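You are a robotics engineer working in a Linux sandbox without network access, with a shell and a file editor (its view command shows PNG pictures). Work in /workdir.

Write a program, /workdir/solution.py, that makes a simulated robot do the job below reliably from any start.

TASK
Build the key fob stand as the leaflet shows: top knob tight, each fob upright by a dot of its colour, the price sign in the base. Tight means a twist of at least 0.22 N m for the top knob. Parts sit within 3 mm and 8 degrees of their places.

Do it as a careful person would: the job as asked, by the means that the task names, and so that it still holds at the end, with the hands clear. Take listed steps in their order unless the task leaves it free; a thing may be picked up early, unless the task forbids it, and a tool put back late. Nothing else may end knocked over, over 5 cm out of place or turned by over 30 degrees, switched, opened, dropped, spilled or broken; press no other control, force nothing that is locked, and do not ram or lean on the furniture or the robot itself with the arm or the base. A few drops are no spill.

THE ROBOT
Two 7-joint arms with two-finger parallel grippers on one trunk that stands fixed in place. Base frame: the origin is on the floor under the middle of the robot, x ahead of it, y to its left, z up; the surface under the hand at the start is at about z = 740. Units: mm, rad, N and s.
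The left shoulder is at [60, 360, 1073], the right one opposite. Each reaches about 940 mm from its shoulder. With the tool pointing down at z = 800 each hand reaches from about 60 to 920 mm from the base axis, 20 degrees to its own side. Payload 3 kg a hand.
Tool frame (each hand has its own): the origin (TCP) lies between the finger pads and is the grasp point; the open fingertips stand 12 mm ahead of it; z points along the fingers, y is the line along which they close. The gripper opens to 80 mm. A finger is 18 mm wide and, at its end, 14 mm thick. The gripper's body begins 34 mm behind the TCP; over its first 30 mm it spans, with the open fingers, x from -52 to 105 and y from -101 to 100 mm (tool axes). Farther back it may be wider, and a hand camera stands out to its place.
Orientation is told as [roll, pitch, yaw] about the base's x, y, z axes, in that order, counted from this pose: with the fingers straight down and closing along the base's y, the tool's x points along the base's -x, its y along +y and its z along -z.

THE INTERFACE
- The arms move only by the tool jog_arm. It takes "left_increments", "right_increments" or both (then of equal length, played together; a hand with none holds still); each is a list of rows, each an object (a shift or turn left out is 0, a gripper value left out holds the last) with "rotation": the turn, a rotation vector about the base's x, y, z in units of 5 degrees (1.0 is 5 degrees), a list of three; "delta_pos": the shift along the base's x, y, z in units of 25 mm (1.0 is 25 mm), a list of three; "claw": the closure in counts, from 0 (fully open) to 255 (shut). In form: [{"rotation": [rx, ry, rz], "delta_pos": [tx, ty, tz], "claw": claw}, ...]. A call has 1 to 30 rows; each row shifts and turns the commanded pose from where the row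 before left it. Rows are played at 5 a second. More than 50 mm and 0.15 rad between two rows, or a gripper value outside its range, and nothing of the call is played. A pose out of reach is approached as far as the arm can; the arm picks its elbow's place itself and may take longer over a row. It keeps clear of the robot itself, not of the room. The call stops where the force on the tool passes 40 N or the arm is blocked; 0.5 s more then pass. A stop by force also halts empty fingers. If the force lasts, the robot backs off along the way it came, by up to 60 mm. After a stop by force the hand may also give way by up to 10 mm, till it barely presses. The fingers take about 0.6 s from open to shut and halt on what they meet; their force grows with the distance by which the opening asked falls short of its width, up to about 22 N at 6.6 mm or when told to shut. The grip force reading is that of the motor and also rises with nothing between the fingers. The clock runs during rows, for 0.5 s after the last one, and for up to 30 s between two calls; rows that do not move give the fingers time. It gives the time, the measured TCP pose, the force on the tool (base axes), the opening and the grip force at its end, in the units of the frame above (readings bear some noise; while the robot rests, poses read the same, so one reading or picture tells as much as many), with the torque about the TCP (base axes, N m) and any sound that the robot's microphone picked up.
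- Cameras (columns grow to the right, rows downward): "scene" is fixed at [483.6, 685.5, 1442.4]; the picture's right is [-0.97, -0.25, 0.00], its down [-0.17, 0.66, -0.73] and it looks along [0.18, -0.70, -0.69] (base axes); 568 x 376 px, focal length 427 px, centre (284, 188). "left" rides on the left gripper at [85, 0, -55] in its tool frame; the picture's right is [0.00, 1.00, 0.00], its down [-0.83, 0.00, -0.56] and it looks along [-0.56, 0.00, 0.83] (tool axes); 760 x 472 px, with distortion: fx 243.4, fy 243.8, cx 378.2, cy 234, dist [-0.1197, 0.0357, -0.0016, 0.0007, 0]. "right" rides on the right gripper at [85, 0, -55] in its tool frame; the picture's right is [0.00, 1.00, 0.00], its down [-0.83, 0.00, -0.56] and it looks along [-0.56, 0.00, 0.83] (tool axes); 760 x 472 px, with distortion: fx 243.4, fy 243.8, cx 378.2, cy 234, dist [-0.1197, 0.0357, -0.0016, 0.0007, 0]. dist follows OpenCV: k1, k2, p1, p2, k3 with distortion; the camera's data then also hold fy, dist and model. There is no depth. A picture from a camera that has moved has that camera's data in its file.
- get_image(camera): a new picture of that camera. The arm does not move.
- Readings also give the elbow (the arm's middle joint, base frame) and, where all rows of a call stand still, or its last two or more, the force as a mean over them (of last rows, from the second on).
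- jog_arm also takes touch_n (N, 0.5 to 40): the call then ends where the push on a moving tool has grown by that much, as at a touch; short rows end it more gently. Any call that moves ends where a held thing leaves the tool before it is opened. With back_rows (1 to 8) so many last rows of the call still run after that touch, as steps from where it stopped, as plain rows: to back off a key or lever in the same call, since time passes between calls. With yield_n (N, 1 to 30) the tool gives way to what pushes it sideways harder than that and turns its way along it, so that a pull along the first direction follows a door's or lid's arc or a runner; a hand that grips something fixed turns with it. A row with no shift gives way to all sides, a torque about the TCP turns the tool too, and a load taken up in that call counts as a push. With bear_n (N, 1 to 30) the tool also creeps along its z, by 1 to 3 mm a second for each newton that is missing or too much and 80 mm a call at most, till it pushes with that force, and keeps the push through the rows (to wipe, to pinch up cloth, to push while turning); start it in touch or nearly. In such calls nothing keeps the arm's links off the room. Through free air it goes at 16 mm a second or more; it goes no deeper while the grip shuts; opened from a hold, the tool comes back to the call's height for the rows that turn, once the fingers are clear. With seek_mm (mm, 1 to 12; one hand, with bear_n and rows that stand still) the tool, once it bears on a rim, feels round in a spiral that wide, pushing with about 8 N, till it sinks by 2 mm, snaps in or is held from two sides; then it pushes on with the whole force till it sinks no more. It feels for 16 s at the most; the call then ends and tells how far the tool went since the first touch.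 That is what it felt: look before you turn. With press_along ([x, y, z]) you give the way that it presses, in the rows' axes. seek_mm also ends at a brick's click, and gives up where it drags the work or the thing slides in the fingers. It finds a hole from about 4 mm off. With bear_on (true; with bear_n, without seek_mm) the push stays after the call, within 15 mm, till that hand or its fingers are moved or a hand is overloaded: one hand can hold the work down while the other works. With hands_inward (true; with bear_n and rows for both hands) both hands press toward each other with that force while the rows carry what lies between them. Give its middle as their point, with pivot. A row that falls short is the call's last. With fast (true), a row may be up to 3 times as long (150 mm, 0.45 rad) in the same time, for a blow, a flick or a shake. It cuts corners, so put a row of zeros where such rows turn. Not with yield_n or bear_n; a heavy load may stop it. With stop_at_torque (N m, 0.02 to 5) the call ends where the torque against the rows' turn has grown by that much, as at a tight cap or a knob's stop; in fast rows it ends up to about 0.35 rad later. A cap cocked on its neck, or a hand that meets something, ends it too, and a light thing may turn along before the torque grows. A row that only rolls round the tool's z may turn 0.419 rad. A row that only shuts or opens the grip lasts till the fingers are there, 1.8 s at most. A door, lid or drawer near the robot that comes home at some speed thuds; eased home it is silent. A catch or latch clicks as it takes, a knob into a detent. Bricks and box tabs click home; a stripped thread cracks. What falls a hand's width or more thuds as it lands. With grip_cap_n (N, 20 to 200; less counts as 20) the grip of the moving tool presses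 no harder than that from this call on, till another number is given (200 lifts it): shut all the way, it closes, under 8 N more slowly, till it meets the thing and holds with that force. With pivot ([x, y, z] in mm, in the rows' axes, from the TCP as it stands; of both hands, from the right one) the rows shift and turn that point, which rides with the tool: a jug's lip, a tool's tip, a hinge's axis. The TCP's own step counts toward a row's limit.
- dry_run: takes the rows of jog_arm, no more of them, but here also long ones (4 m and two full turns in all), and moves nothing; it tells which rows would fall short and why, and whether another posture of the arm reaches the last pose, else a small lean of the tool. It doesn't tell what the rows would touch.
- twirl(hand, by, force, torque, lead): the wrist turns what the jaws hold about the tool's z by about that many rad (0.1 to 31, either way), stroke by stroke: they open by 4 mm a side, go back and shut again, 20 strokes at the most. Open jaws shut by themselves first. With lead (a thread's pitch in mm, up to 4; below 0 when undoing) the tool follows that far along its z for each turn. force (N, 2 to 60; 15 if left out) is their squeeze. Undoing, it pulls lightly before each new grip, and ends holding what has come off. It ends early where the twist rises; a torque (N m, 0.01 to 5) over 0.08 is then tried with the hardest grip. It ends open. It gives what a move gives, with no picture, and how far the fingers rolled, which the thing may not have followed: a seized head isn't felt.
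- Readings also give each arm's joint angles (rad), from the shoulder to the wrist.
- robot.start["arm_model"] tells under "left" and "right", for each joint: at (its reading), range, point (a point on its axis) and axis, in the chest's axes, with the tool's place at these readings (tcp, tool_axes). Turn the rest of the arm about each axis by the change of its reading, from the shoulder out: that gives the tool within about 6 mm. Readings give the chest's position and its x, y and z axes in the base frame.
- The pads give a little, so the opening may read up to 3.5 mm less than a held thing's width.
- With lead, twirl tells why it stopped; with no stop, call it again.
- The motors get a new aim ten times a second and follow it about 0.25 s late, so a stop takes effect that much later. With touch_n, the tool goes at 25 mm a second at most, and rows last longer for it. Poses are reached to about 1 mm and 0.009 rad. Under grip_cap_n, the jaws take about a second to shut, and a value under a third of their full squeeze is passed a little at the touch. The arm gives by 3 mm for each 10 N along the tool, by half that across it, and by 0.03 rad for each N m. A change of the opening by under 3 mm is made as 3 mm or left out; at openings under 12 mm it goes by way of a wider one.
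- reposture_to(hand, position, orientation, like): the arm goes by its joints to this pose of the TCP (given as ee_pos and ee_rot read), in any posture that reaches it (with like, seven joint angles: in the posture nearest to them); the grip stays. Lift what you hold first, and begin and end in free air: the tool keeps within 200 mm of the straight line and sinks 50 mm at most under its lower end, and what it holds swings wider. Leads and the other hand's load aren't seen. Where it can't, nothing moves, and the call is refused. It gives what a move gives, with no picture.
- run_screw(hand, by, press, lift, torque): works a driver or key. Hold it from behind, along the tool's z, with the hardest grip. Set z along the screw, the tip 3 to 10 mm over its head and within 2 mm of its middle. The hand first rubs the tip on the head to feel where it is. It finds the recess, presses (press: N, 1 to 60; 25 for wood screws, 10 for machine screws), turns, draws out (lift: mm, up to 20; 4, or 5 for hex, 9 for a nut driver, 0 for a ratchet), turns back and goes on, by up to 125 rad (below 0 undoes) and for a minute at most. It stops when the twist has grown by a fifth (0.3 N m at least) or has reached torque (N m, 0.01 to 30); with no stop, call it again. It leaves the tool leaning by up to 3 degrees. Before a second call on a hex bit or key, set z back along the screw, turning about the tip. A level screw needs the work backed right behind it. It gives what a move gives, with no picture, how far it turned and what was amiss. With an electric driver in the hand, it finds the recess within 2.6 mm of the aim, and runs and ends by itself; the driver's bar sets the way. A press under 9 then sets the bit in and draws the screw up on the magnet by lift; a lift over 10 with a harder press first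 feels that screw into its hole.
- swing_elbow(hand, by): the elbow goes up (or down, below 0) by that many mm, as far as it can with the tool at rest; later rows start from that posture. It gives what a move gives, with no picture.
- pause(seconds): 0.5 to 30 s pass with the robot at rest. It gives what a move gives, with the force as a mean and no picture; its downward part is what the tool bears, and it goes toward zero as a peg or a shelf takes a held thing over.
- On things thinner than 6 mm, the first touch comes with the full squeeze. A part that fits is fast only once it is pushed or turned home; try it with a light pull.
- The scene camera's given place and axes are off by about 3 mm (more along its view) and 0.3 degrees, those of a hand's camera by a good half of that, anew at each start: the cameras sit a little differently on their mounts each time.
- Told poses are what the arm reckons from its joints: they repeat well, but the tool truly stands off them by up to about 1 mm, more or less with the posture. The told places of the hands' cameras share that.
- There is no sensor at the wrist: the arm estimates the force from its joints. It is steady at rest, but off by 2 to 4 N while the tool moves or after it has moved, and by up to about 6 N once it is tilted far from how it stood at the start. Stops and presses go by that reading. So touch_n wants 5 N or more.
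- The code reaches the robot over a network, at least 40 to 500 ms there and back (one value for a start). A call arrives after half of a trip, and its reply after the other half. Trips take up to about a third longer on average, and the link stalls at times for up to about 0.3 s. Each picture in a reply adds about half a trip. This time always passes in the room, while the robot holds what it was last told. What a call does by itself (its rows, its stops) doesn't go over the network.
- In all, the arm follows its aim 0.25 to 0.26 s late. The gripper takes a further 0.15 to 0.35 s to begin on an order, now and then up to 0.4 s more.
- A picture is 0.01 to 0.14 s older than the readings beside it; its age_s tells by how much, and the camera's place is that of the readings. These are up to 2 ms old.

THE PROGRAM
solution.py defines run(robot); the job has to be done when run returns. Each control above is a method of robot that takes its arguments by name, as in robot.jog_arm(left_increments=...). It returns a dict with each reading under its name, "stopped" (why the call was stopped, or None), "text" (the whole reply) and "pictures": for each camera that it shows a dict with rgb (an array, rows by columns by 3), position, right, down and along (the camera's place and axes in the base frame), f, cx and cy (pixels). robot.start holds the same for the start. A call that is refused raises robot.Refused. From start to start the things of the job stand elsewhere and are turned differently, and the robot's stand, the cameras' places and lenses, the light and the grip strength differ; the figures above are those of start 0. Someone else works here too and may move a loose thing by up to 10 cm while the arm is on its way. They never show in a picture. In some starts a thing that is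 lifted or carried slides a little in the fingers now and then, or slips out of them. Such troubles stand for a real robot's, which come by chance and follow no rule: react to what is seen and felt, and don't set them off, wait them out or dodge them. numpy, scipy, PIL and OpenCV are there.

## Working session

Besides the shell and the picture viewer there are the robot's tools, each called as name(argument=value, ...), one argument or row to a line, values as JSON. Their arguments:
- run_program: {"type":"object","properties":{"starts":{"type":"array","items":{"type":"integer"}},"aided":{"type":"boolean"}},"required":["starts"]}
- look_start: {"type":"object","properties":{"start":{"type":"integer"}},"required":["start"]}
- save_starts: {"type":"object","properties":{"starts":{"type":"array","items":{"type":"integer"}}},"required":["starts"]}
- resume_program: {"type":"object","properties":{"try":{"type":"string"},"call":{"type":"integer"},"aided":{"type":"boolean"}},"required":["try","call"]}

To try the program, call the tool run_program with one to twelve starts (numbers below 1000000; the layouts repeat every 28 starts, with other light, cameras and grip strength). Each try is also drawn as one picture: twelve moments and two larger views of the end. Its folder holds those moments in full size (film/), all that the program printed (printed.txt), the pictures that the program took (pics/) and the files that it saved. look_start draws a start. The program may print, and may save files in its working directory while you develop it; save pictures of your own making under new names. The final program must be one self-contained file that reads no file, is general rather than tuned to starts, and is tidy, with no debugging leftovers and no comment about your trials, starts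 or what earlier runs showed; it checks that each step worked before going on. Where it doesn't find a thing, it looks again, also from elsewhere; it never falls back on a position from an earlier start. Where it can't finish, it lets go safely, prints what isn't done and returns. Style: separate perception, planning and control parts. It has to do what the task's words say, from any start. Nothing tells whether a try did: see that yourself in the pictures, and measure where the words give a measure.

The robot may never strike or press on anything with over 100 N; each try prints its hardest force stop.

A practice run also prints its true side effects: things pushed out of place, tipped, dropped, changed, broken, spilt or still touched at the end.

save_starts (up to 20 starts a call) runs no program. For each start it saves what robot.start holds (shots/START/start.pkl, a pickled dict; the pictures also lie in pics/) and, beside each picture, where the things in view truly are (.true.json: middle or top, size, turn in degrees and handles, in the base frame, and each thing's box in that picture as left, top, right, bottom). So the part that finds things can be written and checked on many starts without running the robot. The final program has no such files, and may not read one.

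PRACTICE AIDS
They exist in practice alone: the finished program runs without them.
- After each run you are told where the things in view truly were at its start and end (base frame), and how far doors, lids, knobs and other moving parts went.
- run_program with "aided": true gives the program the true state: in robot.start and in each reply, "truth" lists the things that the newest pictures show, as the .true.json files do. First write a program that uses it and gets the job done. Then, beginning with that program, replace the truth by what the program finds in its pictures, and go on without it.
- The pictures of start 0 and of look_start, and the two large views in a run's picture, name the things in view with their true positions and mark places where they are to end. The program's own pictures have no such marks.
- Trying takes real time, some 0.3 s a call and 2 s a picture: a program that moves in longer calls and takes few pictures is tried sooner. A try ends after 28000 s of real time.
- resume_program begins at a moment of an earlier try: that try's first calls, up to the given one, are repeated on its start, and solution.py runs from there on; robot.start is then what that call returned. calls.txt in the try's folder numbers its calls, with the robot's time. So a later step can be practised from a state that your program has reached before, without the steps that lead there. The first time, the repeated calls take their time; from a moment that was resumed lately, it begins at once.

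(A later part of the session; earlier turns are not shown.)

run_program(
  starts=[128,129,130,131,132,133,134,135,136,137,138,139],
)

```text
start 128: the program ran to its end; ended at 1292 s after 530 calls; force stops 0; side effects: none; picture: runs/048_start128/film.png
truly, at the start (base frame, mm): stand base middle [724.0, 226.0, 847.0], turned -85.0 degrees; short sleeve middle [547.0, 489.0, 750.0], turned 99.0 degrees; long sleeve middle [563.0, 238.0, 767.0], turned 143.0 degrees; orange sleeve middle [501.0, 554.0, 762.0], turned 150.0 degrees; large tier middle [771.0, 523.0, 755.0], turned -142.0 degrees; small tier middle [816.0, 63.0, 755.0], turned 3.0 degrees; red key fob middle [569.0, 20.0, 778.0], turned -84.0 degrees; blue key fob middle [575.0, -41.0, 778.0], turned -84.0 degrees; red key fob middle [608.0, 24.0, 778.0], turned -84.0 degrees; blue key fob middle [614.0, -37.0, 778.0], turned -84.0 degrees; red key fob middle [648.0, 28.0, 778.0], turned -84.0 degrees; blue key fob middle [654.0, -33.0, 778.0], turned -84.0 degrees; red key fob middle [688.0, 32.0, 778.0], turned -84.0 degrees; blue key fob middle [694.0, -30.0, 778.0], turned -84.0 degrees; green key fob middle [581.0, -103.0, 778.0], turned -84.0 degrees; green key fob middle [621.0, -99.0, 778.0], turned -84.0 degrees
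truly, at the end (base frame, mm): stand base middle [616.0, 337.0, 847.0], turned -161.0 degrees; long sleeve middle [625.0, 309.0, 841.0], turned 67.0 degrees; orange sleeve middle [625.0, 308.0, 920.0], turned 78.0 degrees; large tier middle [626.0, 308.0, 799.0], turned 108.0 degrees; small tier middle [626.0, 308.0, 883.0], turned -162.0 degrees; red key fob middle [698.0, 333.0, 822.0], turned 109.0 degrees; blue key fob middle [660.0, 376.0, 822.0], turned 153.0 degrees; red key fob middle [602.0, 380.0, 822.0], turned 19.0 degrees; blue key fob middle [694.0, 275.0, 822.0], turned -117.0 degrees; red key fob middle [554.0, 284.0, 822.0], turned -72.0 degrees; blue key fob middle [592.0, 241.0, 822.0], turned 153.0 degrees; red key fob middle [650.0, 236.0, 822.0], turned 18.0 degrees; blue key fob middle [558.0, 343.0, 822.0], turned -117.0 degrees; green key fob middle [638.0, 270.0, 906.0], turned -161.0 degrees; green key fob middle [612.0, 346.0, 906.0], turned -162.0 degrees; green key fob middle [663.0, 320.0, 906.0], turned 108.0 degrees
[87] small tier is not where it was.
[365] green fob has slipped from the fingers.
[530] The key fob stand is built.
calls 530 pics 84 sim 1291.5 real 1682 heard [39, 60, 365]

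start 129: the program ran to its end; ended at 1102 s after 467 calls; force stops 0; side effects: none; picture: runs/048_start129/film.png
truly, at the start (base frame, mm): stand base middle [737.0, 6.0, 847.0], turned 109.0 degrees; short sleeve middle [548.0, -36.0, 750.0], turned 165.0 degrees; long sleeve middle [570.0, 108.0, 767.0], turned -160.0 degrees; orange sleeve middle [616.0, 267.0, 762.0], turned -90.0 degrees; large tier middle [773.0, 289.0, 755.0], turned -23.0 degrees; small tier middle [837.0, -181.0, 755.0], turned 97.0 degrees; red key fob middle [565.0, -188.0, 778.0], turned -87.0 degrees; blue key fob middle [568.0, -250.0, 778.0], turned -87.0 degrees; red key fob middle [605.0, -186.0, 778.0], turned -87.0 degrees; blue key fob middle [608.0, -248.0, 778.0], turned -87.0 degrees; red key fob middle [645.0, -184.0, 778.0], turned -87.0 degrees; blue key fob middle [648.0, -246.0, 778.0], turned -87.0 degrees; red key fob middle [684.0, -182.0, 778.0], turned -87.0 degrees; blue key fob middle [688.0, -244.0, 778.0], turned -87.0 degrees; green key fob middle [571.0, -312.0, 778.0], turned -87.0 degrees; green key fob middle [611.0, -310.0, 778.0], turned -87.0 degrees
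truly, at the end (base frame, mm): stand base middle [670.0, 37.0, 847.0], turned -134.0 degrees; long sleeve middle [692.0, 16.0, 841.0], turned -40.0 degrees; orange sleeve middle [691.0, 16.0, 920.0], turned 30.0 degrees; large tier middle [691.0, 16.0, 799.0], turned 135.0 degrees; small tier middle [691.0, 16.0, 883.0], turned -134.0 degrees; red key fob middle [637.0, -38.0, 822.0], turned -45.0 degrees; blue key fob middle [692.0, -60.0, 822.0], turned 1.0 degrees; red key fob middle [745.0, -38.0, 822.0], turned 45.0 degrees; blue key fob middle [692.0, 92.0, 822.0], turned 0.0 degrees; red key fob middle [745.0, 70.0, 822.0], turned -45.0 degrees; blue key fob middle [768.0, 15.0, 822.0], turned -90.0 degrees; red key fob middle [637.0, 69.0, 822.0], turned 45.0 degrees; blue key fob middle [615.0, 16.0, 822.0], turned 90.0 degrees; green key fob middle [720.0, 45.0, 906.0], turned 136.0 degrees; green key fob middle [663.0, -13.0, 906.0], turned 136.0 degrees; green key fob middle [663.0, 44.0, 906.0], turned 46.0 degrees
[467] The key fob stand is built.
calls 467 pics 75 sim 1101.9 real 1520 heard [37, 59]

start 130: the program ran to its end; ended at 1275 s after 535 calls; force stops 0; side effects: none; picture: runs/048_start130/film.png
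truly, at the start (base frame, mm): stand base middle [778.0, 102.0, 847.0], turned -88.0 degrees; short sleeve middle [593.0, 161.0, 750.0], turned 170.0 degrees; long sleeve middle [603.0, 53.0, 767.0], turned -55.0 degrees; orange sleeve middle [852.0, 250.0, 762.0], turned 157.0 degrees; large tier middle [807.0, 425.0, 755.0], turned -60.0 degrees; small tier middle [856.0, -76.0, 755.0], turned -84.0 degrees; red key fob middle [619.0, -69.0, 778.0], turned -90.0 degrees; blue key fob middle [619.0, -131.0, 778.0], turned -90.0 degrees; red key fob middle [659.0, -69.0, 778.0], turned -90.0 degrees; blue key fob middle [659.0, -131.0, 778.0], turned -90.0 degrees; red key fob middle [699.0, -69.0, 778.0], turned -90.0 degrees; blue key fob middle [699.0, -131.0, 778.0], turned -90.0 degrees; red key fob middle [739.0, -68.0, 778.0], turned -90.0 degrees; blue key fob middle [739.0, -130.0, 778.0], turned -90.0 degrees; green key fob middle [619.0, -193.0, 778.0], turned -90.0 degrees; green key fob middle [659.0, -193.0, 778.0], turned -90.0 degrees
truly, at the end (base frame, mm): stand base middle [701.0, 106.0, 847.0], turned 19.0 degrees; long sleeve middle [691.0, 135.0, 841.0], turned 39.0 degrees; orange sleeve middle [691.0, 134.0, 920.0], turned -93.0 degrees; large tier middle [691.0, 134.0, 799.0], turned 19.0 degrees; small tier middle [691.0, 134.0, 883.0], turned 19.0 degrees; red key fob middle [619.0, 110.0, 822.0], turned -71.0 degrees; blue key fob middle [657.0, 66.0, 822.0], turned -26.0 degrees; red key fob middle [716.0, 63.0, 822.0], turned 19.0 degrees; blue key fob middle [759.0, 102.0, 822.0], turned -116.0 degrees; red key fob middle [763.0, 159.0, 822.0], turned 109.0 degrees; blue key fob middle [724.0, 203.0, 822.0], turned -26.0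 degrees; red key fob middle [666.0, 207.0, 822.0], turned -161.0 degrees; blue key fob middle [622.0, 168.0, 822.0], turned -116.0 degrees; green key fob middle [704.0, 96.0, 906.0], turned 19.0 degrees; green key fob middle [677.0, 172.0, 906.0], turned -161.0 degrees; green key fob middle [729.0, 147.0, 906.0], turned -71.0 degrees
[90] small tier is not where it was.
[535] The key fob stand is built.
calls 535 pics 84 sim 1274.8 real 1710 heard [36]

start 131: the program ran to its end; ended at 1091 s after 482 calls; force stops 0; side effects: none; picture: runs/048_start131/film.png
truly, at the start (base frame, mm): stand base middle [639.0, -68.0, 847.0], turned -106.0 degrees; short sleeve middle [600.0, -184.0, 750.0], turned -147.0 degrees; long sleeve middle [603.0, 133.0, 767.0], turned -50.0 degrees; orange sleeve middle [591.0, 209.0, 762.0], turned 178.0 degrees; large tier middle [798.0, 200.0, 755.0], turned 99.0 degrees; small tier middle [761.0, -454.0, 755.0], turned 56.0 degrees; red key fob middle [500.0, -224.0, 778.0], turned -103.0 degrees; blue key fob middle [487.0, -284.0, 778.0], turned -103.0 degrees; red key fob middle [539.0, -233.0, 778.0], turned -103.0 degrees; blue key fob middle [526.0, -293.0, 778.0], turned -103.0 degrees; red key fob middle [578.0, -242.0, 778.0], turned -103.0 degrees; blue key fob middle [565.0, -302.0, 778.0], turned -103.0 degrees; red key fob middle [617.0, -251.0, 778.0], turned -103.0 degrees; blue key fob middle [604.0, -311.0, 778.0], turned -103.0 degrees; green key fob middle [473.0, -345.0, 778.0], turned -103.0 degrees; green key fob middle [512.0, -354.0, 778.0], turned -103.0 degrees
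truly, at the end (base frame, mm): stand base middle [689.0, -80.0, 847.0], turned 43.0 degrees; long sleeve middle [669.0, -58.0, 841.0], turned 98.0 degrees; orange sleeve middle [668.0, -59.0, 920.0], turned -34.0 degrees; large tier middle [668.0, -59.0, 799.0], turned -137.0 degrees; small tier middle [668.0, -59.0, 883.0], turned -137.0 degrees; red key fob middle [612.0, -110.0, 822.0], turned -47.0 degrees; blue key fob middle [666.0, -135.0, 822.0], turned -2.0 degrees; red key fob middle [725.0, -7.0, 822.0], turned -47.0 degrees; blue key fob middle [744.0, -62.0, 822.0], turned -92.0 degrees; red key fob middle [720.0, -115.0, 822.0], turned 42.0 degrees; blue key fob middle [592.0, -56.0, 822.0], turned 87.0 degrees; red key fob middle [616.0, -4.0, 822.0], turned 43.0 degrees; blue key fob middle [671.0, 18.0, 822.0], turned -2.0 degrees; green key fob middle [696.0, -88.0, 906.0], turned 43.0 degrees; green key fob middle [698.0, -31.0, 906.0], turned 133.0 degrees; green key fob middle [640.0, -29.0, 906.0], turned 43.0 degrees
[482] The key fob stand is built.
calls 482 pics 73 sim 1091.3 real 1545 heard [37, 59]

start 132: the program ran to its end; ended at 1203 s after 542 calls; force stops 0; side effects: none; picture: runs/048_start132/film.png
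truly, at the start (base frame, mm): stand base middle [700.0, 9.0, 847.0], turned -84.0 degrees; short sleeve middle [633.0, -124.0, 750.0], turned 98.0 degrees; long sleeve middle [731.0, -127.0, 767.0], turned 154.0 degrees; orange sleeve middle [643.0, 173.0, 762.0], turned -126.0 degrees; large tier middle [810.0, 239.0, 755.0], turned 178.0 degrees; small tier middle [843.0, -168.0, 755.0], turned 77.0 degrees; red key fob middle [605.0, -199.0, 778.0], turned -87.0 degrees; blue key fob middle [608.0, -260.0, 778.0], turned -87.0 degrees; red key fob middle [645.0, -197.0, 778.0], turned -87.0 degrees; blue key fob middle [648.0, -259.0, 778.0], turned -87.0 degrees; red key fob middle [685.0, -195.0, 778.0], turned -87.0 degrees; blue key fob middle [687.0, -257.0, 778.0], turned -87.0 degrees; red key fob middle [725.0, -193.0, 778.0], turned -87.0 degrees; blue key fob middle [727.0, -255.0, 778.0], turned -87.0 degrees; green key fob middle [610.0, -322.0, 778.0], turned -87.0 degrees; green key fob middle [650.0, -321.0, 778.0], turned -87.0 degrees
truly, at the end (base frame, mm): stand base middle [673.0, 62.0, 847.0], turned -97.0 degrees; long sleeve middle [703.0, 58.0, 841.0], turned 143.0 degrees; orange sleeve middle [703.0, 58.0, 920.0], turned -134.0 degrees; large tier middle [703.0, 58.0, 799.0], turned 173.0 degrees; small tier middle [703.0, 58.0, 883.0], turned 83.0 degrees; red key fob middle [713.0, 134.0, 822.0], turned 173.0 degrees; blue key fob middle [751.0, -1.0, 822.0], turned 39.0 degrees; red key fob middle [628.0, 67.0, 822.0], turned -96.0 degrees; blue key fob middle [763.0, 105.0, 822.0], turned -51.0 degrees; red key fob middle [695.0, -17.0, 822.0], turned 173.0 degrees; blue key fob middle [644.0, 11.0, 822.0], turned 128.0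 degrees; red key fob middle [778.0, 50.0, 822.0], turned 83.0 degrees; blue key fob middle [656.0, 117.0, 822.0], turned 39.0 degrees; green key fob middle [708.0, 97.0, 906.0], turned 173.0 degrees; green key fob middle [743.0, 53.0, 906.0], turned -97.0 degrees; green key fob middle [663.0, 62.0, 906.0], turned 83.0 degrees
[257] red fob has slipped from the fingers.
[542] The key fob stand is built.
calls 542 pics 84 sim 1203.2 real 1627 heard [37, 59]

start 133: the program ran to its end; ended at 1446 s after 641 calls; force stops 0; side effects: none; picture: runs/048_start133/film.png
truly, at the start (base frame, mm): stand base middle [791.0, -99.0, 847.0], turned -96.0 degrees; short sleeve middle [639.0, -4.0, 750.0], turned 144.0 degrees; long sleeve middle [724.0, 86.0, 767.0], turned 41.0 degrees; orange sleeve middle [879.0, 16.0, 762.0], turned 51.0 degrees; large tier middle [909.0, 209.0, 755.0], turned -31.0 degrees; small tier middle [865.0, -258.0, 755.0], turned -100.0 degrees; red key fob middle [629.0, -256.0, 778.0], turned -96.0 degrees; blue key fob middle [623.0, -317.0, 778.0], turned -96.0 degrees; red key fob middle [669.0, -260.0, 778.0], turned -96.0 degrees; blue key fob middle [662.0, -321.0, 778.0], turned -96.0 degrees; red key fob middle [709.0, -264.0, 778.0], turned -96.0 degrees; blue key fob middle [702.0, -326.0, 778.0], turned -96.0 degrees; red key fob middle [748.0, -268.0, 778.0], turned -96.0 degrees; blue key fob middle [742.0, -330.0, 778.0], turned -96.0 degrees; green key fob middle [616.0, -379.0, 778.0], turned -96.0 degrees; green key fob middle [656.0, -383.0, 778.0], turned -96.0 degrees
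truly, at the end (base frame, mm): stand base middle [721.0, 59.0, 847.0], turned -94.0 degrees; long sleeve middle [751.0, 57.0, 841.0], turned 48.0 degrees; orange sleeve middle [752.0, 58.0, 920.0], turned 85.0 degrees; large tier middle [752.0, 57.0, 799.0], turned -4.0 degrees; small tier middle [751.0, 57.0, 883.0], turned -94.0 degrees; red key fob middle [757.0, 133.0, 822.0], turned 176.0 degrees; blue key fob middle [694.0, 7.0, 822.0], turned -49.0 degrees; red key fob middle [676.0, 62.0, 822.0], turned 86.0 degrees; blue key fob middle [802.0, 0.0, 822.0], turned -139.0 degrees; red key fob middle [827.0, 52.0, 822.0], turned -94.0 degrees; blue key fob middle [701.0, 114.0, 822.0], turned 41.0 degrees; red key fob middle [746.0, -19.0, 822.0], turned 176.0 degrees; blue key fob middle [808.0, 107.0, 822.0], turned -49.0 degrees; green key fob middle [754.0, 97.0, 906.0], turned 176.0 degrees; green key fob middle [791.0, 54.0, 906.0], turned -95.0 degrees; green key fob middle [749.0, 17.0, 906.0], turned 176.0 degrees
[151] Trying again, as something is in the way of the fingers at the orange sleeve.
[171] Trying again, as something is in the way of the fingers at the orange sleeve.
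[192] Trying again, as something is in the way of the fingers at the orange sleeve.
[213] Trying again, as something is in the way of the fingers at the orange sleeve.
[233] base is not where it was.
[641] The key fob stand is built.
calls 641 pics 97 sim 1445.8 real 1971 heard [38, 75]

start 134: the program ran to its end; ended at 983 s after 469 calls; force stops 0; side effects: none; picture: runs/048_start134/film.png
truly, at the start (base frame, mm): stand base middle [669.0, 203.0, 847.0], turned -77.0 degrees; short sleeve middle [571.0, 296.0, 750.0], turned -155.0 degrees; long sleeve middle [532.0, 117.0, 767.0], turned -107.0 degrees; orange sleeve middle [821.0, 214.0, 762.0], turned -22.0 degrees; large tier middle [625.0, 486.0, 755.0], turned -65.0 degrees; small tier middle [792.0, 80.0, 755.0], turned 101.0 degrees; red key fob middle [568.0, 1.0, 778.0], turned -77.0 degrees; blue key fob middle [583.0, -59.0, 778.0], turned -77.0 degrees; red key fob middle [607.0, 11.0, 778.0], turned -77.0 degrees; blue key fob middle [621.0, -50.0, 778.0], turned -77.0 degrees; red key fob middle [646.0, 20.0, 778.0], turned -77.0 degrees; blue key fob middle [660.0, -40.0, 778.0], turned -77.0 degrees; red key fob middle [685.0, 29.0, 778.0], turned -77.0 degrees; blue key fob middle [699.0, -31.0, 778.0], turned -77.0 degrees; green key fob middle [597.0, -119.0, 778.0], turned -77.0 degrees; green key fob middle [636.0, -110.0, 778.0], turned -77.0 degrees
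truly, at the end (base frame, mm): stand base middle [564.0, 286.0, 847.0], turned -76.0 degrees; long sleeve middle [593.0, 293.0, 841.0], turned -107.0 degrees; orange sleeve middle [593.0, 293.0, 920.0], turned -22.0 degrees; large tier middle [593.0, 293.0, 799.0], turned -76.0 degrees; small tier middle [593.0, 293.0, 883.0], turned 104.0 degrees; red key fob middle [575.0, 366.0, 822.0], turned -166.0 degrees; blue key fob middle [633.0, 358.0, 822.0], turned 149.0 degrees; red key fob middle [667.0, 310.0, 822.0], turned -76.0 degrees; blue key fob middle [658.0, 253.0, 822.0], turned -121.0 degrees; red key fob middle [611.0, 219.0, 822.0], turned -166.0 degrees; blue key fob middle [554.0, 228.0, 822.0], turned 149.0 degrees; red key fob middle [519.0, 275.0, 822.0], turned -76.0 degrees; blue key fob middle [528.0, 332.0, 822.0], turned -121.0 degrees; green key fob middle [583.0, 332.0, 906.0], turned -166.0 degrees; green key fob middle [632.0, 302.0, 906.0], turned 104.0 degrees; green key fob middle [554.0, 283.0, 906.0], turned -76.0 degrees
[469] The key fob stand is built.
calls 469 pics 71 sim 982.9 real 1334 heard [37, 56]

start 135: the program ran to its end; ended at 1039 s after 480 calls; force stops 0; side effects: none; picture: runs/048_start135/film.png
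truly, at the start (base frame, mm): stand base middle [660.0, 15.0, 847.0], turned -111.0 degrees; short sleeve middle [631.0, 306.0, 750.0], turned 103.0 degrees; long sleeve middle [513.0, 163.0, 767.0], turned -58.0 degrees; orange sleeve middle [625.0, 214.0, 762.0], turned 21.0 degrees; large tier middle [817.0, 232.0, 755.0], turned 8.0 degrees; small tier middle [756.0, -256.0, 755.0], turned 163.0 degrees; red key fob middle [487.0, -81.0, 778.0], turned -105.0 degrees; blue key fob middle [472.0, -141.0, 778.0], turned -105.0 degrees; red key fob middle [526.0, -91.0, 778.0], turned -105.0 degrees; blue key fob middle [510.0, -151.0, 778.0], turned -105.0 degrees; red key fob middle [565.0, -101.0, 778.0], turned -105.0 degrees; blue key fob middle [549.0, -161.0, 778.0], turned -105.0 degrees; red key fob middle [603.0, -112.0, 778.0], turned -105.0 degrees; blue key fob middle [588.0, -171.0, 778.0], turned -105.0 degrees; green key fob middle [456.0, -201.0, 778.0], turned -105.0 degrees; green key fob middle [494.0, -211.0, 778.0], turned -105.0 degrees
truly, at the end (base frame, mm): stand base middle [677.0, 98.0, 847.0], turned 144.0 degrees; long sleeve middle [659.0, 74.0, 841.0], turned -170.0 degrees; orange sleeve middle [659.0, 74.0, 920.0], turned -91.0 degrees; large tier middle [659.0, 74.0, 799.0], turned -126.0 degrees; small tier middle [659.0, 74.0, 883.0], turned 54.0 degrees; red key fob middle [720.0, 28.0, 822.0], turned 53.0 degrees; blue key fob middle [734.0, 85.0, 822.0], turned 99.0 degrees; red key fob middle [705.0, 135.0, 822.0], turned -36.0 degrees; blue key fob middle [584.0, 62.0, 822.0], turned 98.0 degrees; red key fob middle [597.0, 119.0, 822.0], turned -127.0 degrees; blue key fob middle [648.0, 149.0, 822.0], turned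 8.0 degrees; red key fob middle [614.0, 12.0, 822.0], turned 144.0 degrees; blue key fob middle [670.0, -1.0, 822.0], turned -172.0 degrees; green key fob middle [683.0, 106.0, 906.0], turned 143.0 degrees; green key fob middle [635.0, 41.0, 906.0], turned -37.0 degrees; green key fob middle [627.0, 98.0, 906.0], turned -127.0 degrees
[480] The key fob stand is built.
calls 480 pics 73 sim 1039.2 real 1491 heard [47, 66]

start 136: the program ran to its end; ended at 1784 s after 729 calls; force stops 0; side effects: none; picture: runs/048_start136/film.png
truly, at the start (base frame, mm): stand base middle [777.0, 188.0, 847.0], turned -87.0 degrees; short sleeve middle [625.0, 301.0, 750.0], turned -37.0 degrees; long sleeve middle [828.0, 301.0, 767.0], turned -92.0 degrees; orange sleeve middle [612.0, 228.0, 762.0], turned 55.0 degrees; large tier middle [791.0, 461.0, 755.0], turned -62.0 degrees; small tier middle [875.0, 33.0, 755.0], turned -76.0 degrees; red key fob middle [651.0, 5.0, 778.0], turned -86.0 degrees; blue key fob middle [655.0, -57.0, 778.0], turned -86.0 degrees; red key fob middle [691.0, 8.0, 778.0], turned -86.0 degrees; blue key fob middle [695.0, -54.0, 778.0], turned -86.0 degrees; red key fob middle [731.0, 11.0, 778.0], turned -86.0 degrees; blue key fob middle [735.0, -51.0, 778.0], turned -86.0 degrees; red key fob middle [771.0, 13.0, 778.0], turned -86.0 degrees; blue key fob middle [775.0, -49.0, 778.0], turned -86.0 degrees; green key fob middle [659.0, -118.0, 778.0], turned -86.0 degrees; green key fob middle [699.0, -116.0, 778.0], turned -86.0 degrees
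truly, at the end (base frame, mm): stand base middle [708.0, 184.0, 847.0], turned -10.0 degrees; long sleeve middle [713.0, 214.0, 841.0], turned -13.0 degrees; orange sleeve middle [713.0, 214.0, 920.0], turned 148.0 degrees; large tier middle [713.0, 214.0, 799.0], turned -10.0 degrees; small tier middle [713.0, 214.0, 883.0], turned 79.0 degrees; red key fob middle [638.0, 228.0, 822.0], turned -100.0 degrees; blue key fob middle [650.0, 171.0, 822.0], turned -55.0 degrees; red key fob middle [699.0, 140.0, 822.0], turned -10.0 degrees; blue key fob middle [776.0, 257.0, 822.0], turned 125.0 degrees; red key fob middle [788.0, 200.0, 822.0], turned 80.0 degrees; blue key fob middle [756.0, 151.0, 822.0], turned 34.0 degrees; red key fob middle [726.0, 289.0, 822.0], turned 169.0 degrees; blue key fob middle [669.0, 277.0, 822.0], turned -146.0 degrees; green key fob middle [753.0, 207.0, 906.0], turned 79.0 degrees; green key fob middle [721.0, 254.0, 906.0], turned 169.0 degrees; green key fob middle [808.0, -19.0, 743.0], turned -13.0 degrees
[117] orange sleeve is not where it was.
[421] green fob has slipped from the fingers.
[513] Trying again, as no arm can take the green fob to its place.
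[529] Trying again, as no arm can take the green fob to its place.
[544] Trying again, as no arm can take the green fob to its place.
[559] Trying again, as no arm can take the green fob to its place.
[574] Trying again, as no arm can take the green fob to its place.
[589] Trying again, as no arm can take the green fob to its place.
[605] Trying again, as no arm can take the green fob to its place.
[620] Trying again, as no arm can take the green fob to its place.
[635] Trying again, as no arm can take the green fob to its place.
[650] Trying again, as no arm can take the green fob to its place.
[666] Trying again, as no arm can take the green fob to its place.
[682] Trying again, as no arm can take the green fob to its place.
[697] Trying again, as no arm can take the green fob to its place.
[712] Trying again, as no arm can take the green fob to its place.
[727] Trying again, as no arm can take the green fob to its place.
[727] Stopped, as the work does not get on.
[729] Not done: green fob not in place.
calls 729 pics 155 sim 1783.6 real 2477 heard [36, 57]

start 137: the program ran to its end; ended at 1661 s after 762 calls; force stops 0; side effects: none; picture: runs/048_start137/film.png
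truly, at the start (base frame, mm): stand base middle [712.0, 231.0, 847.0], turned -85.0 degrees; short sleeve middle [591.0, 75.0, 750.0], turned 131.0 degrees; long sleeve middle [481.0, 492.0, 767.0], turned -134.0 degrees; orange sleeve middle [543.0, 253.0, 762.0], turned -167.0 degrees; large tier middle [765.0, 480.0, 755.0], turned 76.0 degrees; small tier middle [793.0, 11.0, 755.0], turned -46.0 degrees; red key fob middle [561.0, -50.0, 778.0], turned -83.0 degrees; blue key fob middle [569.0, -112.0, 778.0], turned -83.0 degrees; red key fob middle [601.0, -45.0, 778.0], turned -83.0 degrees; blue key fob middle [608.0, -107.0, 778.0], turned -83.0 degrees; red key fob middle [640.0, -40.0, 778.0], turned -83.0 degrees; blue key fob middle [648.0, -102.0, 778.0], turned -83.0 degrees; red key fob middle [680.0, -35.0, 778.0], turned -83.0 degrees; blue key fob middle [688.0, -97.0, 778.0], turned -83.0 degrees; green key fob middle [577.0, -173.0, 778.0], turned -83.0 degrees; green key fob middle [616.0, -168.0, 778.0], turned -83.0 degrees
truly, at the end (base frame, mm): stand base middle [641.0, 190.0, 847.0], turned 136.0 degrees; long sleeve middle [620.0, 168.0, 841.0], turned 92.0 degrees; orange sleeve middle [621.0, 169.0, 920.0], turned 60.0 degrees; large tier middle [621.0, 168.0, 799.0], turned -44.0 degrees; small tier middle [621.0, 168.0, 883.0], turned 136.0 degrees; red key fob middle [675.0, 115.0, 822.0], turned 46.0 degrees; blue key fob middle [697.0, 169.0, 822.0], turned 91.0 degrees; red key fob middle [673.0, 222.0, 822.0], turned -44.0 degrees; blue key fob middle [544.0, 167.0, 822.0], turned 91.0 degrees; red key fob middle [566.0, 221.0, 822.0], turned -134.0 degrees; blue key fob middle [620.0, 244.0, 822.0], turned 1.0 degrees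; red key fob middle [567.0, 113.0, 822.0], turned 136.0 degrees; blue key fob middle [780.0, -30.0, 743.0], turned 149.0 degrees; green key fob middle [577.0, -173.0, 778.0], turned -83.0 degrees; green key fob middle [616.0, -168.0, 778.0], turned -83.0 degrees; green key fob middle [656.0, -162.0, 778.0], turned -82.0 degrees
[327] blue fob has slipped from the fingers.
[400] Trying again, as something is in the way of the fingers at the blue fob.
[431] Trying again, as something is in the way of the fingers at the blue fob.
[465] Trying again, as something is in the way of the fingers at the blue fob.
[497] Trying again, as something is in the way of the fingers at the blue fob.
[530] Trying again, as something is in the way of the fingers at the blue fob.
[563] Trying again, as something is in the way of the fingers at the blue fob.
[596] Trying again, as something is in the way of the fingers at the blue fob.
[628] Trying again, as something is in the way of the fingers at the blue fob.
[660] Trying again, as something is in the way of the fingers at the blue fob.
[693] Trying again, as something is in the way of the fingers at the blue fob.
[725] Trying again, as something is in the way of the fingers at the blue fob.
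[757] Trying again, as something is in the way of the fingers at the blue fob.
[757] Stopped, as the work does not get on.
[762] Not done: blue fob not in place, green fob not in place, green fob not in place, green fob not in place, green
calls 762 pics 129 sim 1661.2 real 1878 heard [37, 57]

start 138: the program ran to its end; ended at 1142 s after 472 calls; force stops 0; side effects: none; picture: runs/048_start138/film.png
truly, at the start (base frame, mm): stand base middle [783.0, -149.0, 847.0], turned -107.0 degrees; short sleeve middle [625.0, -117.0, 750.0], turned 84.0 degrees; long sleeve middle [612.0, -207.0, 767.0], turned 72.0 degrees; orange sleeve middle [716.0, 71.0, 762.0], turned 57.0 degrees; large tier middle [882.0, 98.0, 755.0], turned 75.0 degrees; small tier middle [806.0, -350.0, 755.0], turned -80.0 degrees; red key fob middle [586.0, -316.0, 778.0], turned -103.0 degrees; blue key fob middle [572.0, -376.0, 778.0], turned -103.0 degrees; red key fob middle [625.0, -325.0, 778.0], turned -103.0 degrees; blue key fob middle [612.0, -385.0, 778.0], turned -103.0 degrees; red key fob middle [664.0, -333.0, 778.0], turned -103.0 degrees; blue key fob middle [651.0, -394.0, 778.0], turned -103.0 degrees; red key fob middle [703.0, -342.0, 778.0], turned -103.0 degrees; blue key fob middle [690.0, -403.0, 778.0], turned -103.0 degrees; green key fob middle [559.0, -437.0, 778.0], turned -103.0 degrees; green key fob middle [598.0, -446.0, 778.0], turned -103.0 degrees
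truly, at the end (base frame, mm): stand base middle [713.0, -45.0, 847.0], turned -140.0 degrees; long sleeve middle [732.0, -68.0, 841.0], turned 37.0 degrees; orange sleeve middle [732.0, -68.0, 920.0], turned 38.0 degrees; large tier middle [732.0, -68.0, 799.0], turned 40.0 degrees; small tier middle [732.0, -68.0, 883.0], turned -140.0 degrees; red key fob middle [674.0, -117.0, 822.0], turned -50.0 degrees; blue key fob middle [808.0, -75.0, 822.0], turned 85.0 degrees; red key fob middle [684.0, -9.0, 822.0], turned 40.0 degrees; blue key fob middle [726.0, -144.0, 822.0], turned 175.0 degrees; red key fob middle [791.0, -19.0, 822.0], turned -50.0 degrees; blue key fob middle [656.0, -62.0, 822.0], turned 85.0 degrees; red key fob middle [781.0, -126.0, 822.0], turned -140.0 degrees; blue key fob middle [739.0, 8.0, 822.0], turned -4.0 degrees; green key fob middle [702.0, -94.0, 906.0], turned -49.0 degrees; green key fob middle [707.0, -37.0, 906.0], turned 40.0 degrees; green key fob middle [764.0, -42.0, 906.0], turned -50.0 degrees
[472] The key fob stand is built.
calls 472 pics 77 sim 1141.8 real 1600 heard [37, 74]

start 139: the program ran to its end; ended at 1076 s after 482 calls; force stops 0; side effects: none; picture: runs/048_start139/film.png
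truly, at the start (base frame, mm): stand base middle [690.0, -60.0, 847.0], turned -82.0 degrees; short sleeve middle [598.0, 263.0, 750.0], turned 107.0 degrees; long sleeve middle [581.0, -181.0, 767.0], turned -87.0 degrees; orange sleeve middle [604.0, 133.0, 762.0], turned 128.0 degrees; large tier middle [802.0, 217.0, 755.0], turned -67.0 degrees; small tier middle [759.0, -264.0, 755.0], turned -113.0 degrees; red key fob middle [526.0, -236.0, 778.0], turned -101.0 degrees; blue key fob middle [515.0, -297.0, 778.0], turned -101.0 degrees; red key fob middle [566.0, -244.0, 778.0], turned -101.0 degrees; blue key fob middle [554.0, -305.0, 778.0], turned -101.0 degrees; red key fob middle [605.0, -251.0, 778.0], turned -101.0 degrees; blue key fob middle [594.0, -312.0, 778.0], turned -101.0 degrees; red key fob middle [644.0, -258.0, 778.0], turned -101.0 degrees; blue key fob middle [633.0, -319.0, 778.0], turned -101.0 degrees; green key fob middle [504.0, -358.0, 778.0], turned -101.0 degrees; green key fob middle [543.0, -366.0, 778.0], turned -101.0 degrees
truly, at the end (base frame, mm): stand base middle [691.0, -48.0, 847.0], turned -111.0 degrees; long sleeve middle [719.0, -58.0, 841.0], turned -125.0 degrees; orange sleeve middle [719.0, -59.0, 920.0], turned 92.0 degrees; large tier middle [719.0, -59.0, 799.0], turned -111.0 degrees; small tier middle [719.0, -59.0, 883.0], turned -111.0 degrees; red key fob middle [745.0, 12.0, 822.0], turned 160.0 degrees; blue key fob middle [750.0, -129.0, 822.0], turned 24.0 degrees; red key fob middle [692.0, -130.0, 822.0], turned 159.0 degrees; blue key fob middle [649.0, -90.0, 822.0], turned 114.0 degrees; red key fob middle [647.0, -32.0, 822.0], turned -111.0 degrees; blue key fob middle [788.0,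 -27.0, 822.0], turned -65.0 degrees; red key fob middle [790.0, -86.0, 822.0], turned -111.0 degrees; blue key fob middle [687.0, 11.0, 822.0], turned 24.0 degrees; green key fob middle [733.0, -21.0, 906.0], turned 159.0 degrees; green key fob middle [681.0, -44.0, 906.0], turned 69.0 degrees; green key fob middle [756.0, -74.0, 906.0], turned -111.0 degrees
[482] The key fob stand is built.
calls 482 pics 75 sim 1075.7 real 1556 heard [37, 67]
```

```bash
cd /workdir && cat dev/lg && dev/lg 048_start136 405 445 | cut -c1-220
```

```text
#!/bin/sh
# lg RUN FROM TO [all]
f=$(ls -d /workdir/runs/*$1 | tail -1)/log.txt
awk -v a=${2:-0} -v b=${3:-99999} '($1>=a && $1<=b && $1~/^[0-9]/)' $f | { if [ -z "$4" ]; then awk '!/ jog | pic [0-9]+ (l|r)|> reach_for|> carry_out|> confirm|better_spot.*None/ || /stopped|thud|click|crack/'; else cat; fi; } | sed -E 's/ +/ /g; s/\[ /[/g; s/ \]/]/g; s/-0\. /0 /g; s/stopped in row/STOP/; s/the force on the tool changed by as much as was asked.*/touch/; s/\((left|right) hand\)://; s/.touch_n.: /t/; s/.'"'"'position[^}]*.//' | { if [ "$4" = q ]; then cat; else sed -E 's/ q \[[^]]*\]//'; fi; } | cut -d" " -f2,4- | cut -c1-${W:-170}
406 fit refine base pic 68 [709.6 220.3 740. 0.2 -0.1 -148.] d [-0.04 -0.07 -0.22 -0.39 -0.04 0.25] sup 0.80 pres None
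406 fit refine small tier pic 68 [709.3 220.8 868. -0.2 -0.1 -58.6] d [0.15 0 0 -0.11 -0.05 0.01] sup 0.82 pres 0.95
406 fit grip_seen green fob pic 68 [675.5 199.3 899.5 0. -0.1 31.2] d [0.09 -0.27 0.6 0.02 -0.03 0.02] sup 0.88 pres 
406 fit grip_seen green fob pic 68 [675.4 199.3 899.5 0. -0.1 31.2] d [0.12 -0.27 0.61 0.03 -0.05 0.06] sup 0.88 pres 
408 = feel [675. 199.9 908.4 0. -21.9 31.3] -> 2.74
412 fit sits green fob pic 69 [675.2 200.6 870.9 -0.2 0.4 31.9] d [0.03 0.52 -1.27 -0.35 0.22 0.53] sup 0.88 pres 0.95
414 = choose -> T(left green fob c3.0 pick[739.3 -113.5 783.3 -0.1 -23.9 3.7] place[743.5 241.7 910.9 0. -24. -148.6] drop0)
416 fit refine rack pic 70 [715.3 -52.7 740.1 -0.1 0.1 3.6] d [-0.02 0.23 -0.09 0.05 0.01 -0.04] sup 0.85 pres 0.90
416 fit refine green fob pic 70 [739.6 -113.3 743.8 -0.1 0.1 3.6] d [0.43 0.08 -0.36 0. 0. 0.02] sup 0.72 pres 0.99
418 = feel [739.6 -113.3 782.8 0. -24. 3.6] -> 0.71
421 jog l 30 [850.4 85.3 856.] [4.2 -18.5 -13.9] F [-0.5 1.2 1.2] Tz -0.10 w 0.0 STOP 12  the held thing left the tool; the commanded pose is now the measured one 
421 PRINT Trying again, as the green fob has slipped from the fingers.
421 > find green fob
428 search green fob pic 72 2 True [808.3 -20.1 743.5] z [-0.24, -0.97, -0.0] xz 1.00 None
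440 search green fob pic 75 3 True [808.2 -19.1 743.5] z [-0.22, -0.98, 0.0] xz 1.00 None
440 = choose -> None
440 = choose -> None
440 = choose -> None
440 = choose -> None
440 = stand_goal green fob -> None
440 = stand_goal green fob -> [709.6 210.3 740. 0. 0. 167.]
443 > shift_stand left H([-0.5 -0.8 219.] z[0. 0. -1.] w36+14) [709.6 210.3 740. 0. 0. 167.]
```

View /workdir/runs/048_start136/film.png

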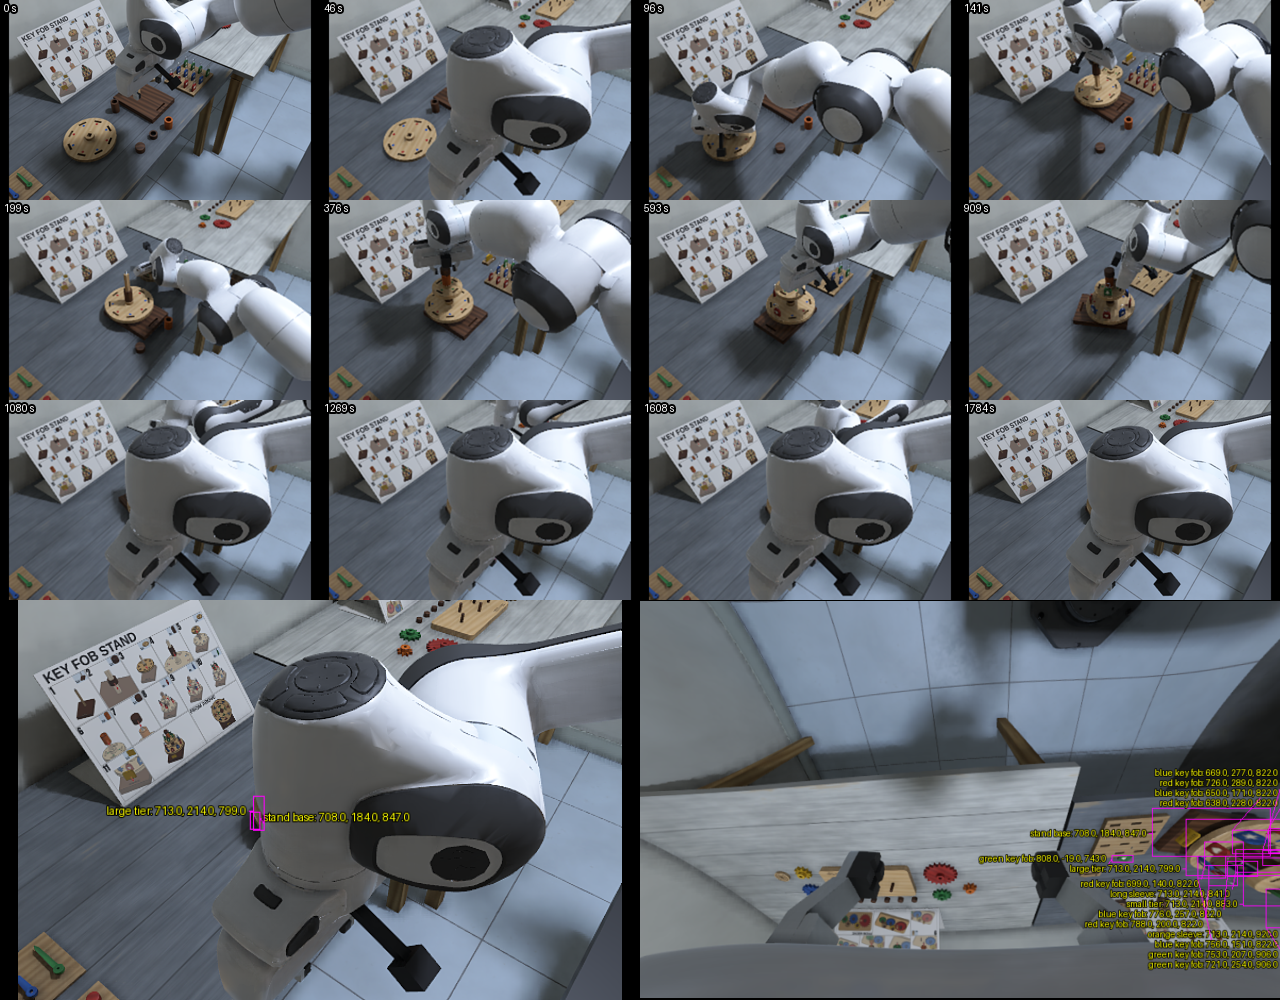

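```bash
cd /workdir && cat dev/w.py && dev/lg 048_start137 320 402 | cut -c1-200 | grep -v "fit refine rack"
```

```text
import sys,pickle,json,glob,time,numpy as np,cv2
np.set_printoptions(precision=2,suppress=True,linewidth=200)
for _f in sorted(glob.glob('/workdir/src/*.py')): exec(compile(open(_f).read(),_f,'exec'),globals())
def save(n,rgb): cv2.imwrite('/workdir/tmp/'+n,np.ascontiguousarray(np.asarray(rgb)[...,::-1]))
def gam(im,g=0.7): return (255*(np.clip(im,0,255)/255.)**g).astype(np.uint8)
M3={'left':[-1.84,.76,-4.37,-2.02,.5,.54],'right':[-1.11,1.66,4.73,.04,.29,-2.67]}
def tool(l):
    T=np.eye(4); T[:3,:3]=l['R']; T[:3,3]=l['p']; return T
def view3(l,tone=(4.6,-.06,-.1)):
    v=View(l['pic'],make_hand(l['w'],tool(l)),np.zeros(3),np.array(tone,np.float32)); m=np.array(M3[l['side']])
    v.origin=v.origin+v.axes.T@m[:3]; v.axes=Rotation.from_rotvec(m[3:]/1000).as_matrix().T@v.axes; return v
def overlay(v,bodies,others=(),z=3,size=None,allv=False):
    if allv: P=np.vstack([apply(b.pose,s.edges(1.5,apply(inverse(b.pose),v.origin))[0]) for b in bodies for s in b.solids])
    else: P=visible_edges(v,bodies,Scene(list(bodies)+[o for o in others if o not in bodies]+[v.hand]))[0]
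    uv=v.project(P); uv=uv[v.shows(uv)]
    c=(uv.min(0)+uv.max(0))/2 if len(uv) else np.array([380,236.])
    if size: z=min(8,size/(np.ptp(uv,axis=0).max()+20)) if len(uv) else 1; w=h=size
    else: w,h=(int(k*z) for k in v.rgb.shape[1::-1]); c=np.array(v.rgb.shape[1::-1])/2
    A=np.array([[z,0,w/2-z*c[0]],[0,z,h/2-z*c[1]]])
    im=gam(cv2.warpAffine(v.rgb,A,(w,h),flags=cv2.INTER_CUBIC),0.6)
    for p in uv*z+A[:,2]: cv2.circle(im,(int(round(p[0])),int(round(p[1]))),1,(255,255,0),-1)
    return im
def grid(ims,n):
    ims=list(ims)+[np.zeros_like(ims[0])]*(-len(ims)%n)
    return np.vstack([np.hstack(ims[k:k+n]) for k in range(0,len(ims),n)])
def truth(layout):
    T={}
    for c in ('scene','left','right'):
        for t in json.load(open(f'/workdir/shots/{layout%28}/pics/000_{c}.true.json'))['things']:
            l=T.setdefault(t['name'],[])
            if not any(np.allclose(t['centre'],o['centre'],atol=2) for o in l): l.append(t)
    return T
def at(x,y,yaw=0,z=740): return shift(x,y,z)@turn('z',yaw)
def show(T): return np.r_[T[:3,3],Rotation.from_matrix(T[:3,:3]).as_euler('xyz',degrees=True)]
def survey(s):
    S=pickle.load(open(f'/workdir/data/survey{s}.pkl','rb')); st=pickle.load(open(f'/workdir/shots/{s%28}/start.pkl','rb')); V=[]
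    for side in ('left','right'):
        c=Camera(st['pictures'][side],tool(dict(p=st[side+'_ee_pos'],R=Rotation.from_euler('xyz',st[side+'_ee_rot']).as_matrix()@np.diag([-1.,1,-1]))))
        sh=[(l['pic'],l['w']) for l in S if l['side']==side]; c.calibrate(sh); V+=[c.view(*x) for x in sh]
    return V
def kit(): return [make_base(),make_rack(),make_tier('large tier',190),make_tier('small tier',112),make_holder(),make_sleeve('orange sleeve','orange',44),make_sleeve('long sleeve','walnut',54),make_sleeve('short sleeve','walnut',20),make_knob()]
def render(v,bodies):
    px=np.stack(np.meshgrid(np.arange(760),np.arange(472)),-1)
    flat=cv2.undistortPointsIter(((px-v.centre)/v.focal).reshape(-1,1,2),np.eye(3),v.distortion,None,None,(3,30,1e-7))
    d,c=Scene(bodies).cast(v.origin,unit(np.c_[flat[:,0],np.ones(len(flat))])@v.axes); return d.reshape(472,760),c.reshape(472,760)
def world(s):
    P=pickle.load(open(f'/workdir/data/poses{s}.pkl','rb')); K=kit()
    for b in K: b.move_to(P[b.name])
    return K
SH={'left':np.array([60,360,1073.]),'right':np.array([60,-360,1073.])}
def ang(T): return Rotation.from_matrix((T@TOOL_DOWN)[:3,:3]).as_euler('xyz',degrees=True).round().astype(int)[1:]
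def desc(t): return f"{t.side[0]} c{t.cost:.1f} {ang(t.pick_pose())}>{ang(t.place_pose(0))[1]} d{t.drop:.0f}"
class Run:
    def __init__(s,name):
        s.dir=sorted(glob.glob(f'/workdir/runs/*{name}'))[-1]; s.d=pickle.load(open(s.dir+'/states.pkl','rb'))
        s.files=[f for f in sorted(glob.glob(s.dir+'/pics/*.png')) if not f.split('/')[-1].startswith('000')]
        s.files=s.files[len(s.files)-len(s.d['states']):]
    def view(s,k):
        st=s.d['states'][k-1]; pic=dict(st['cam'],rgb=cv2.imread(s.files[k-1])[...,::-1]); c=Camera.__new__(Camera)
        c.to_tool,c.mount_error,c.table_tone=s.d['end']['cams'][st['side']]; return c.view(pic,st['arms'][st['side']][1])
    def bench(s,k=None):
        st=s.d['states'][k-1] if k else s.d['end']; b=Bench(); b.clutter,b.table=s.d['clutter'],s.d['table']
        for x,p,h in zip(b.bodies,st['poses'],st['hosts']): x.pose=p; b.set_host(x,None if h is None else b.bodies[h])
        return b
def crop(v,P,size=300,mm=130):
    c=v.project(np.array(P,float)); z=size/(mm*v.focal[0]/length(np.array(P)-v.origin)); A=np.array([[z,0,size/2-z*c[0]],[0,z,size/2-z*c[1]]])
    return gam(cv2.warpAffine(v.rgb,A,(size,size),flags=cv2.INTER_CUBIC),0.6)
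320 = choose -> T(left blue fob c10.8 pick[687.1 -97.3 782.8 -0.2 -24.1 7.5] place[707.8 155.5 826.7 0. -24. 171.1] drop0)
322 fit refine blue fob pic 54 [688. -97.2 743.7 0.2 -0.1 8.1] d [0.22 0.11 -0.2 -0.01 0. 0.07] sup 0.81 pres 0.87
324 = feel [688. -97.2 782.7 0. -24. 8.1] -> 0.24
327 jog l 30 [713.5 0.9 827.9] [-9.8 -4. -132.] F [0. -2.1 1.] Tz -0.18 w 0.0 STOP 24  the held thing left the tool; the commanded pose is now the measured one 
327 PRINT Trying again, as the blue fob has slipped from the fingers.
327 > find blue fob
334 search blue fob pic 56 2 True [680.3 12. 743.5] z [-1.0, -0.0, 0.0] xz 1.00 None
344 search blue fob pic 59 3 True [680.2 12.4 743.5] z [-1.0, -0.01, 0.0] xz 1.00 None
344 = choose -> None
347 rep l 0 [390.4 540.3 1080.1] [0.1 -0.1 0.1] F [0.8 -1.9 1.2] Tz 0.00 w 79.6 
349 = choose -> T(right blue fob c45.6 pick[680.2 12.4 752.5 0. 0 90.6] place[780. -30. 752.5 0. 0. 150.] drop0)H([9. 0 34.] z[-1. 0. -0.] w68+14 shallow) relay
352 fit refine blue fob pic 60 [714.4 14. 743.5 2.1 -90. 0.] d [0.15 1.16 0 0 0 1.47] sup 0.79 pres 0.88
354 jog r 19 {t6.0} [681. 13.3 752.3] [0. -0.1 92.1] F [0.1 0.3 2.1] Tz 0.25 w 80.0 STOP 19  touch
356 jog r 4 {t6.0} [680.3 13. 752.1] [0. -0.1 92.1] F [0.6 0.2 1.8] Tz 0.25 w 80.0 STOP 4  touch
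356 = feel [680.4 12.7 749.5 0 0. 92.1] -> 2.60
362 jog r 13 {t6.0} [780.1 -30.1 752.3] [-0.2 0. 150.] F [-0.7 -0.9 1.6] Tz 0.27 w 66.6 STOP 13  touch
364 jog r 4 {t6.0} [780.1 -30.1 752.4] [-0.2 0. 150.] F [-0.4 -0.1 0.5] Tz 0.44 w 66.6 STOP 4  touch
364 = feel [779.8 -29.9 749.1 0. -0.1 150.] -> 3.30
366 = choose -> None
366 = choose -> None
366 = stand_goal blue fob -> [622. 167.6 740. 0. 0. -133.7]
367 dry 19 right hand would fall short: row 6 (row 6: the arm is stretched; short by 23.0 mm and 0.0 rad; another posture of the arm reaches the last pose)
371 rep r 0 [389.2 -540.3 1080.] [0.1 0. -0.3] F [1.4 0. 0.] Tz 0.19 w 79.6 
372 > shift_stand left H([0.9 0. 219.] z[0. 0. -1.] w36+14) [622. 167.6 740. 0. 0. -133.7]
376 fit refine base pic 61 [631. 166.6 739.3 -0.2 0.1 -53.6] d [-0.96 -1.01 -1. -0.24 0.02 0.01] sup 0.86 pres 0.91
378 = feel [631.6 165.9 958.3 0. 0. -23.6] -> -0.48
381 = feel [621.6 167.7 954.8 0. -0.2 -103.6] -> 3.20
386 fit refine base pic 62 [620.9 167.5 739.6 0. -0.1 -134.] d [-1.08 -0.08 -0.36 -0.1 0.08 -0.36] sup 0.86 pres 0.86
390 = choose -> T(right blue fob c5.3 pick[782. -26.5 755.3 0. 45. -120.] place[622.1 79.1 817.4 0. -45. 90.8] drop0)H([11.8 0 30.] z[-0.7 0. -0.7] w28+14 shallow)
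394 fit refine blue fob pic 63 [797. -1.9 743.5 59. -90. 0.] d [0.02 -1.36 0 0. 0 -1.01] sup 0.83 pres 0.96
396 jog r 19 {t6.0} [782.9 -28.2 766.6] [-0.2 45. -121.2] F [-2.3 0.1 3.] Tz 0.40 w 41.5 STOP 11  the arm was blocked; the commanded pose is now the measured one 
398 jog r 11 {t6.0} [788.7 -28.7 768.7] [0.8 45.7 -120.8] F [-2.5 0.1 0.9] Tz 0.26 w 41.5 STOP 9  the arm was blocked (hand on something outside); the commanded pose is n
398 = feel [781.6 -27.6 752.3 0 45. -121.] -> 16.35
400 PRINT Trying again, as something is in the way of the fingers at the blue fob.
400 > find blue fob
```

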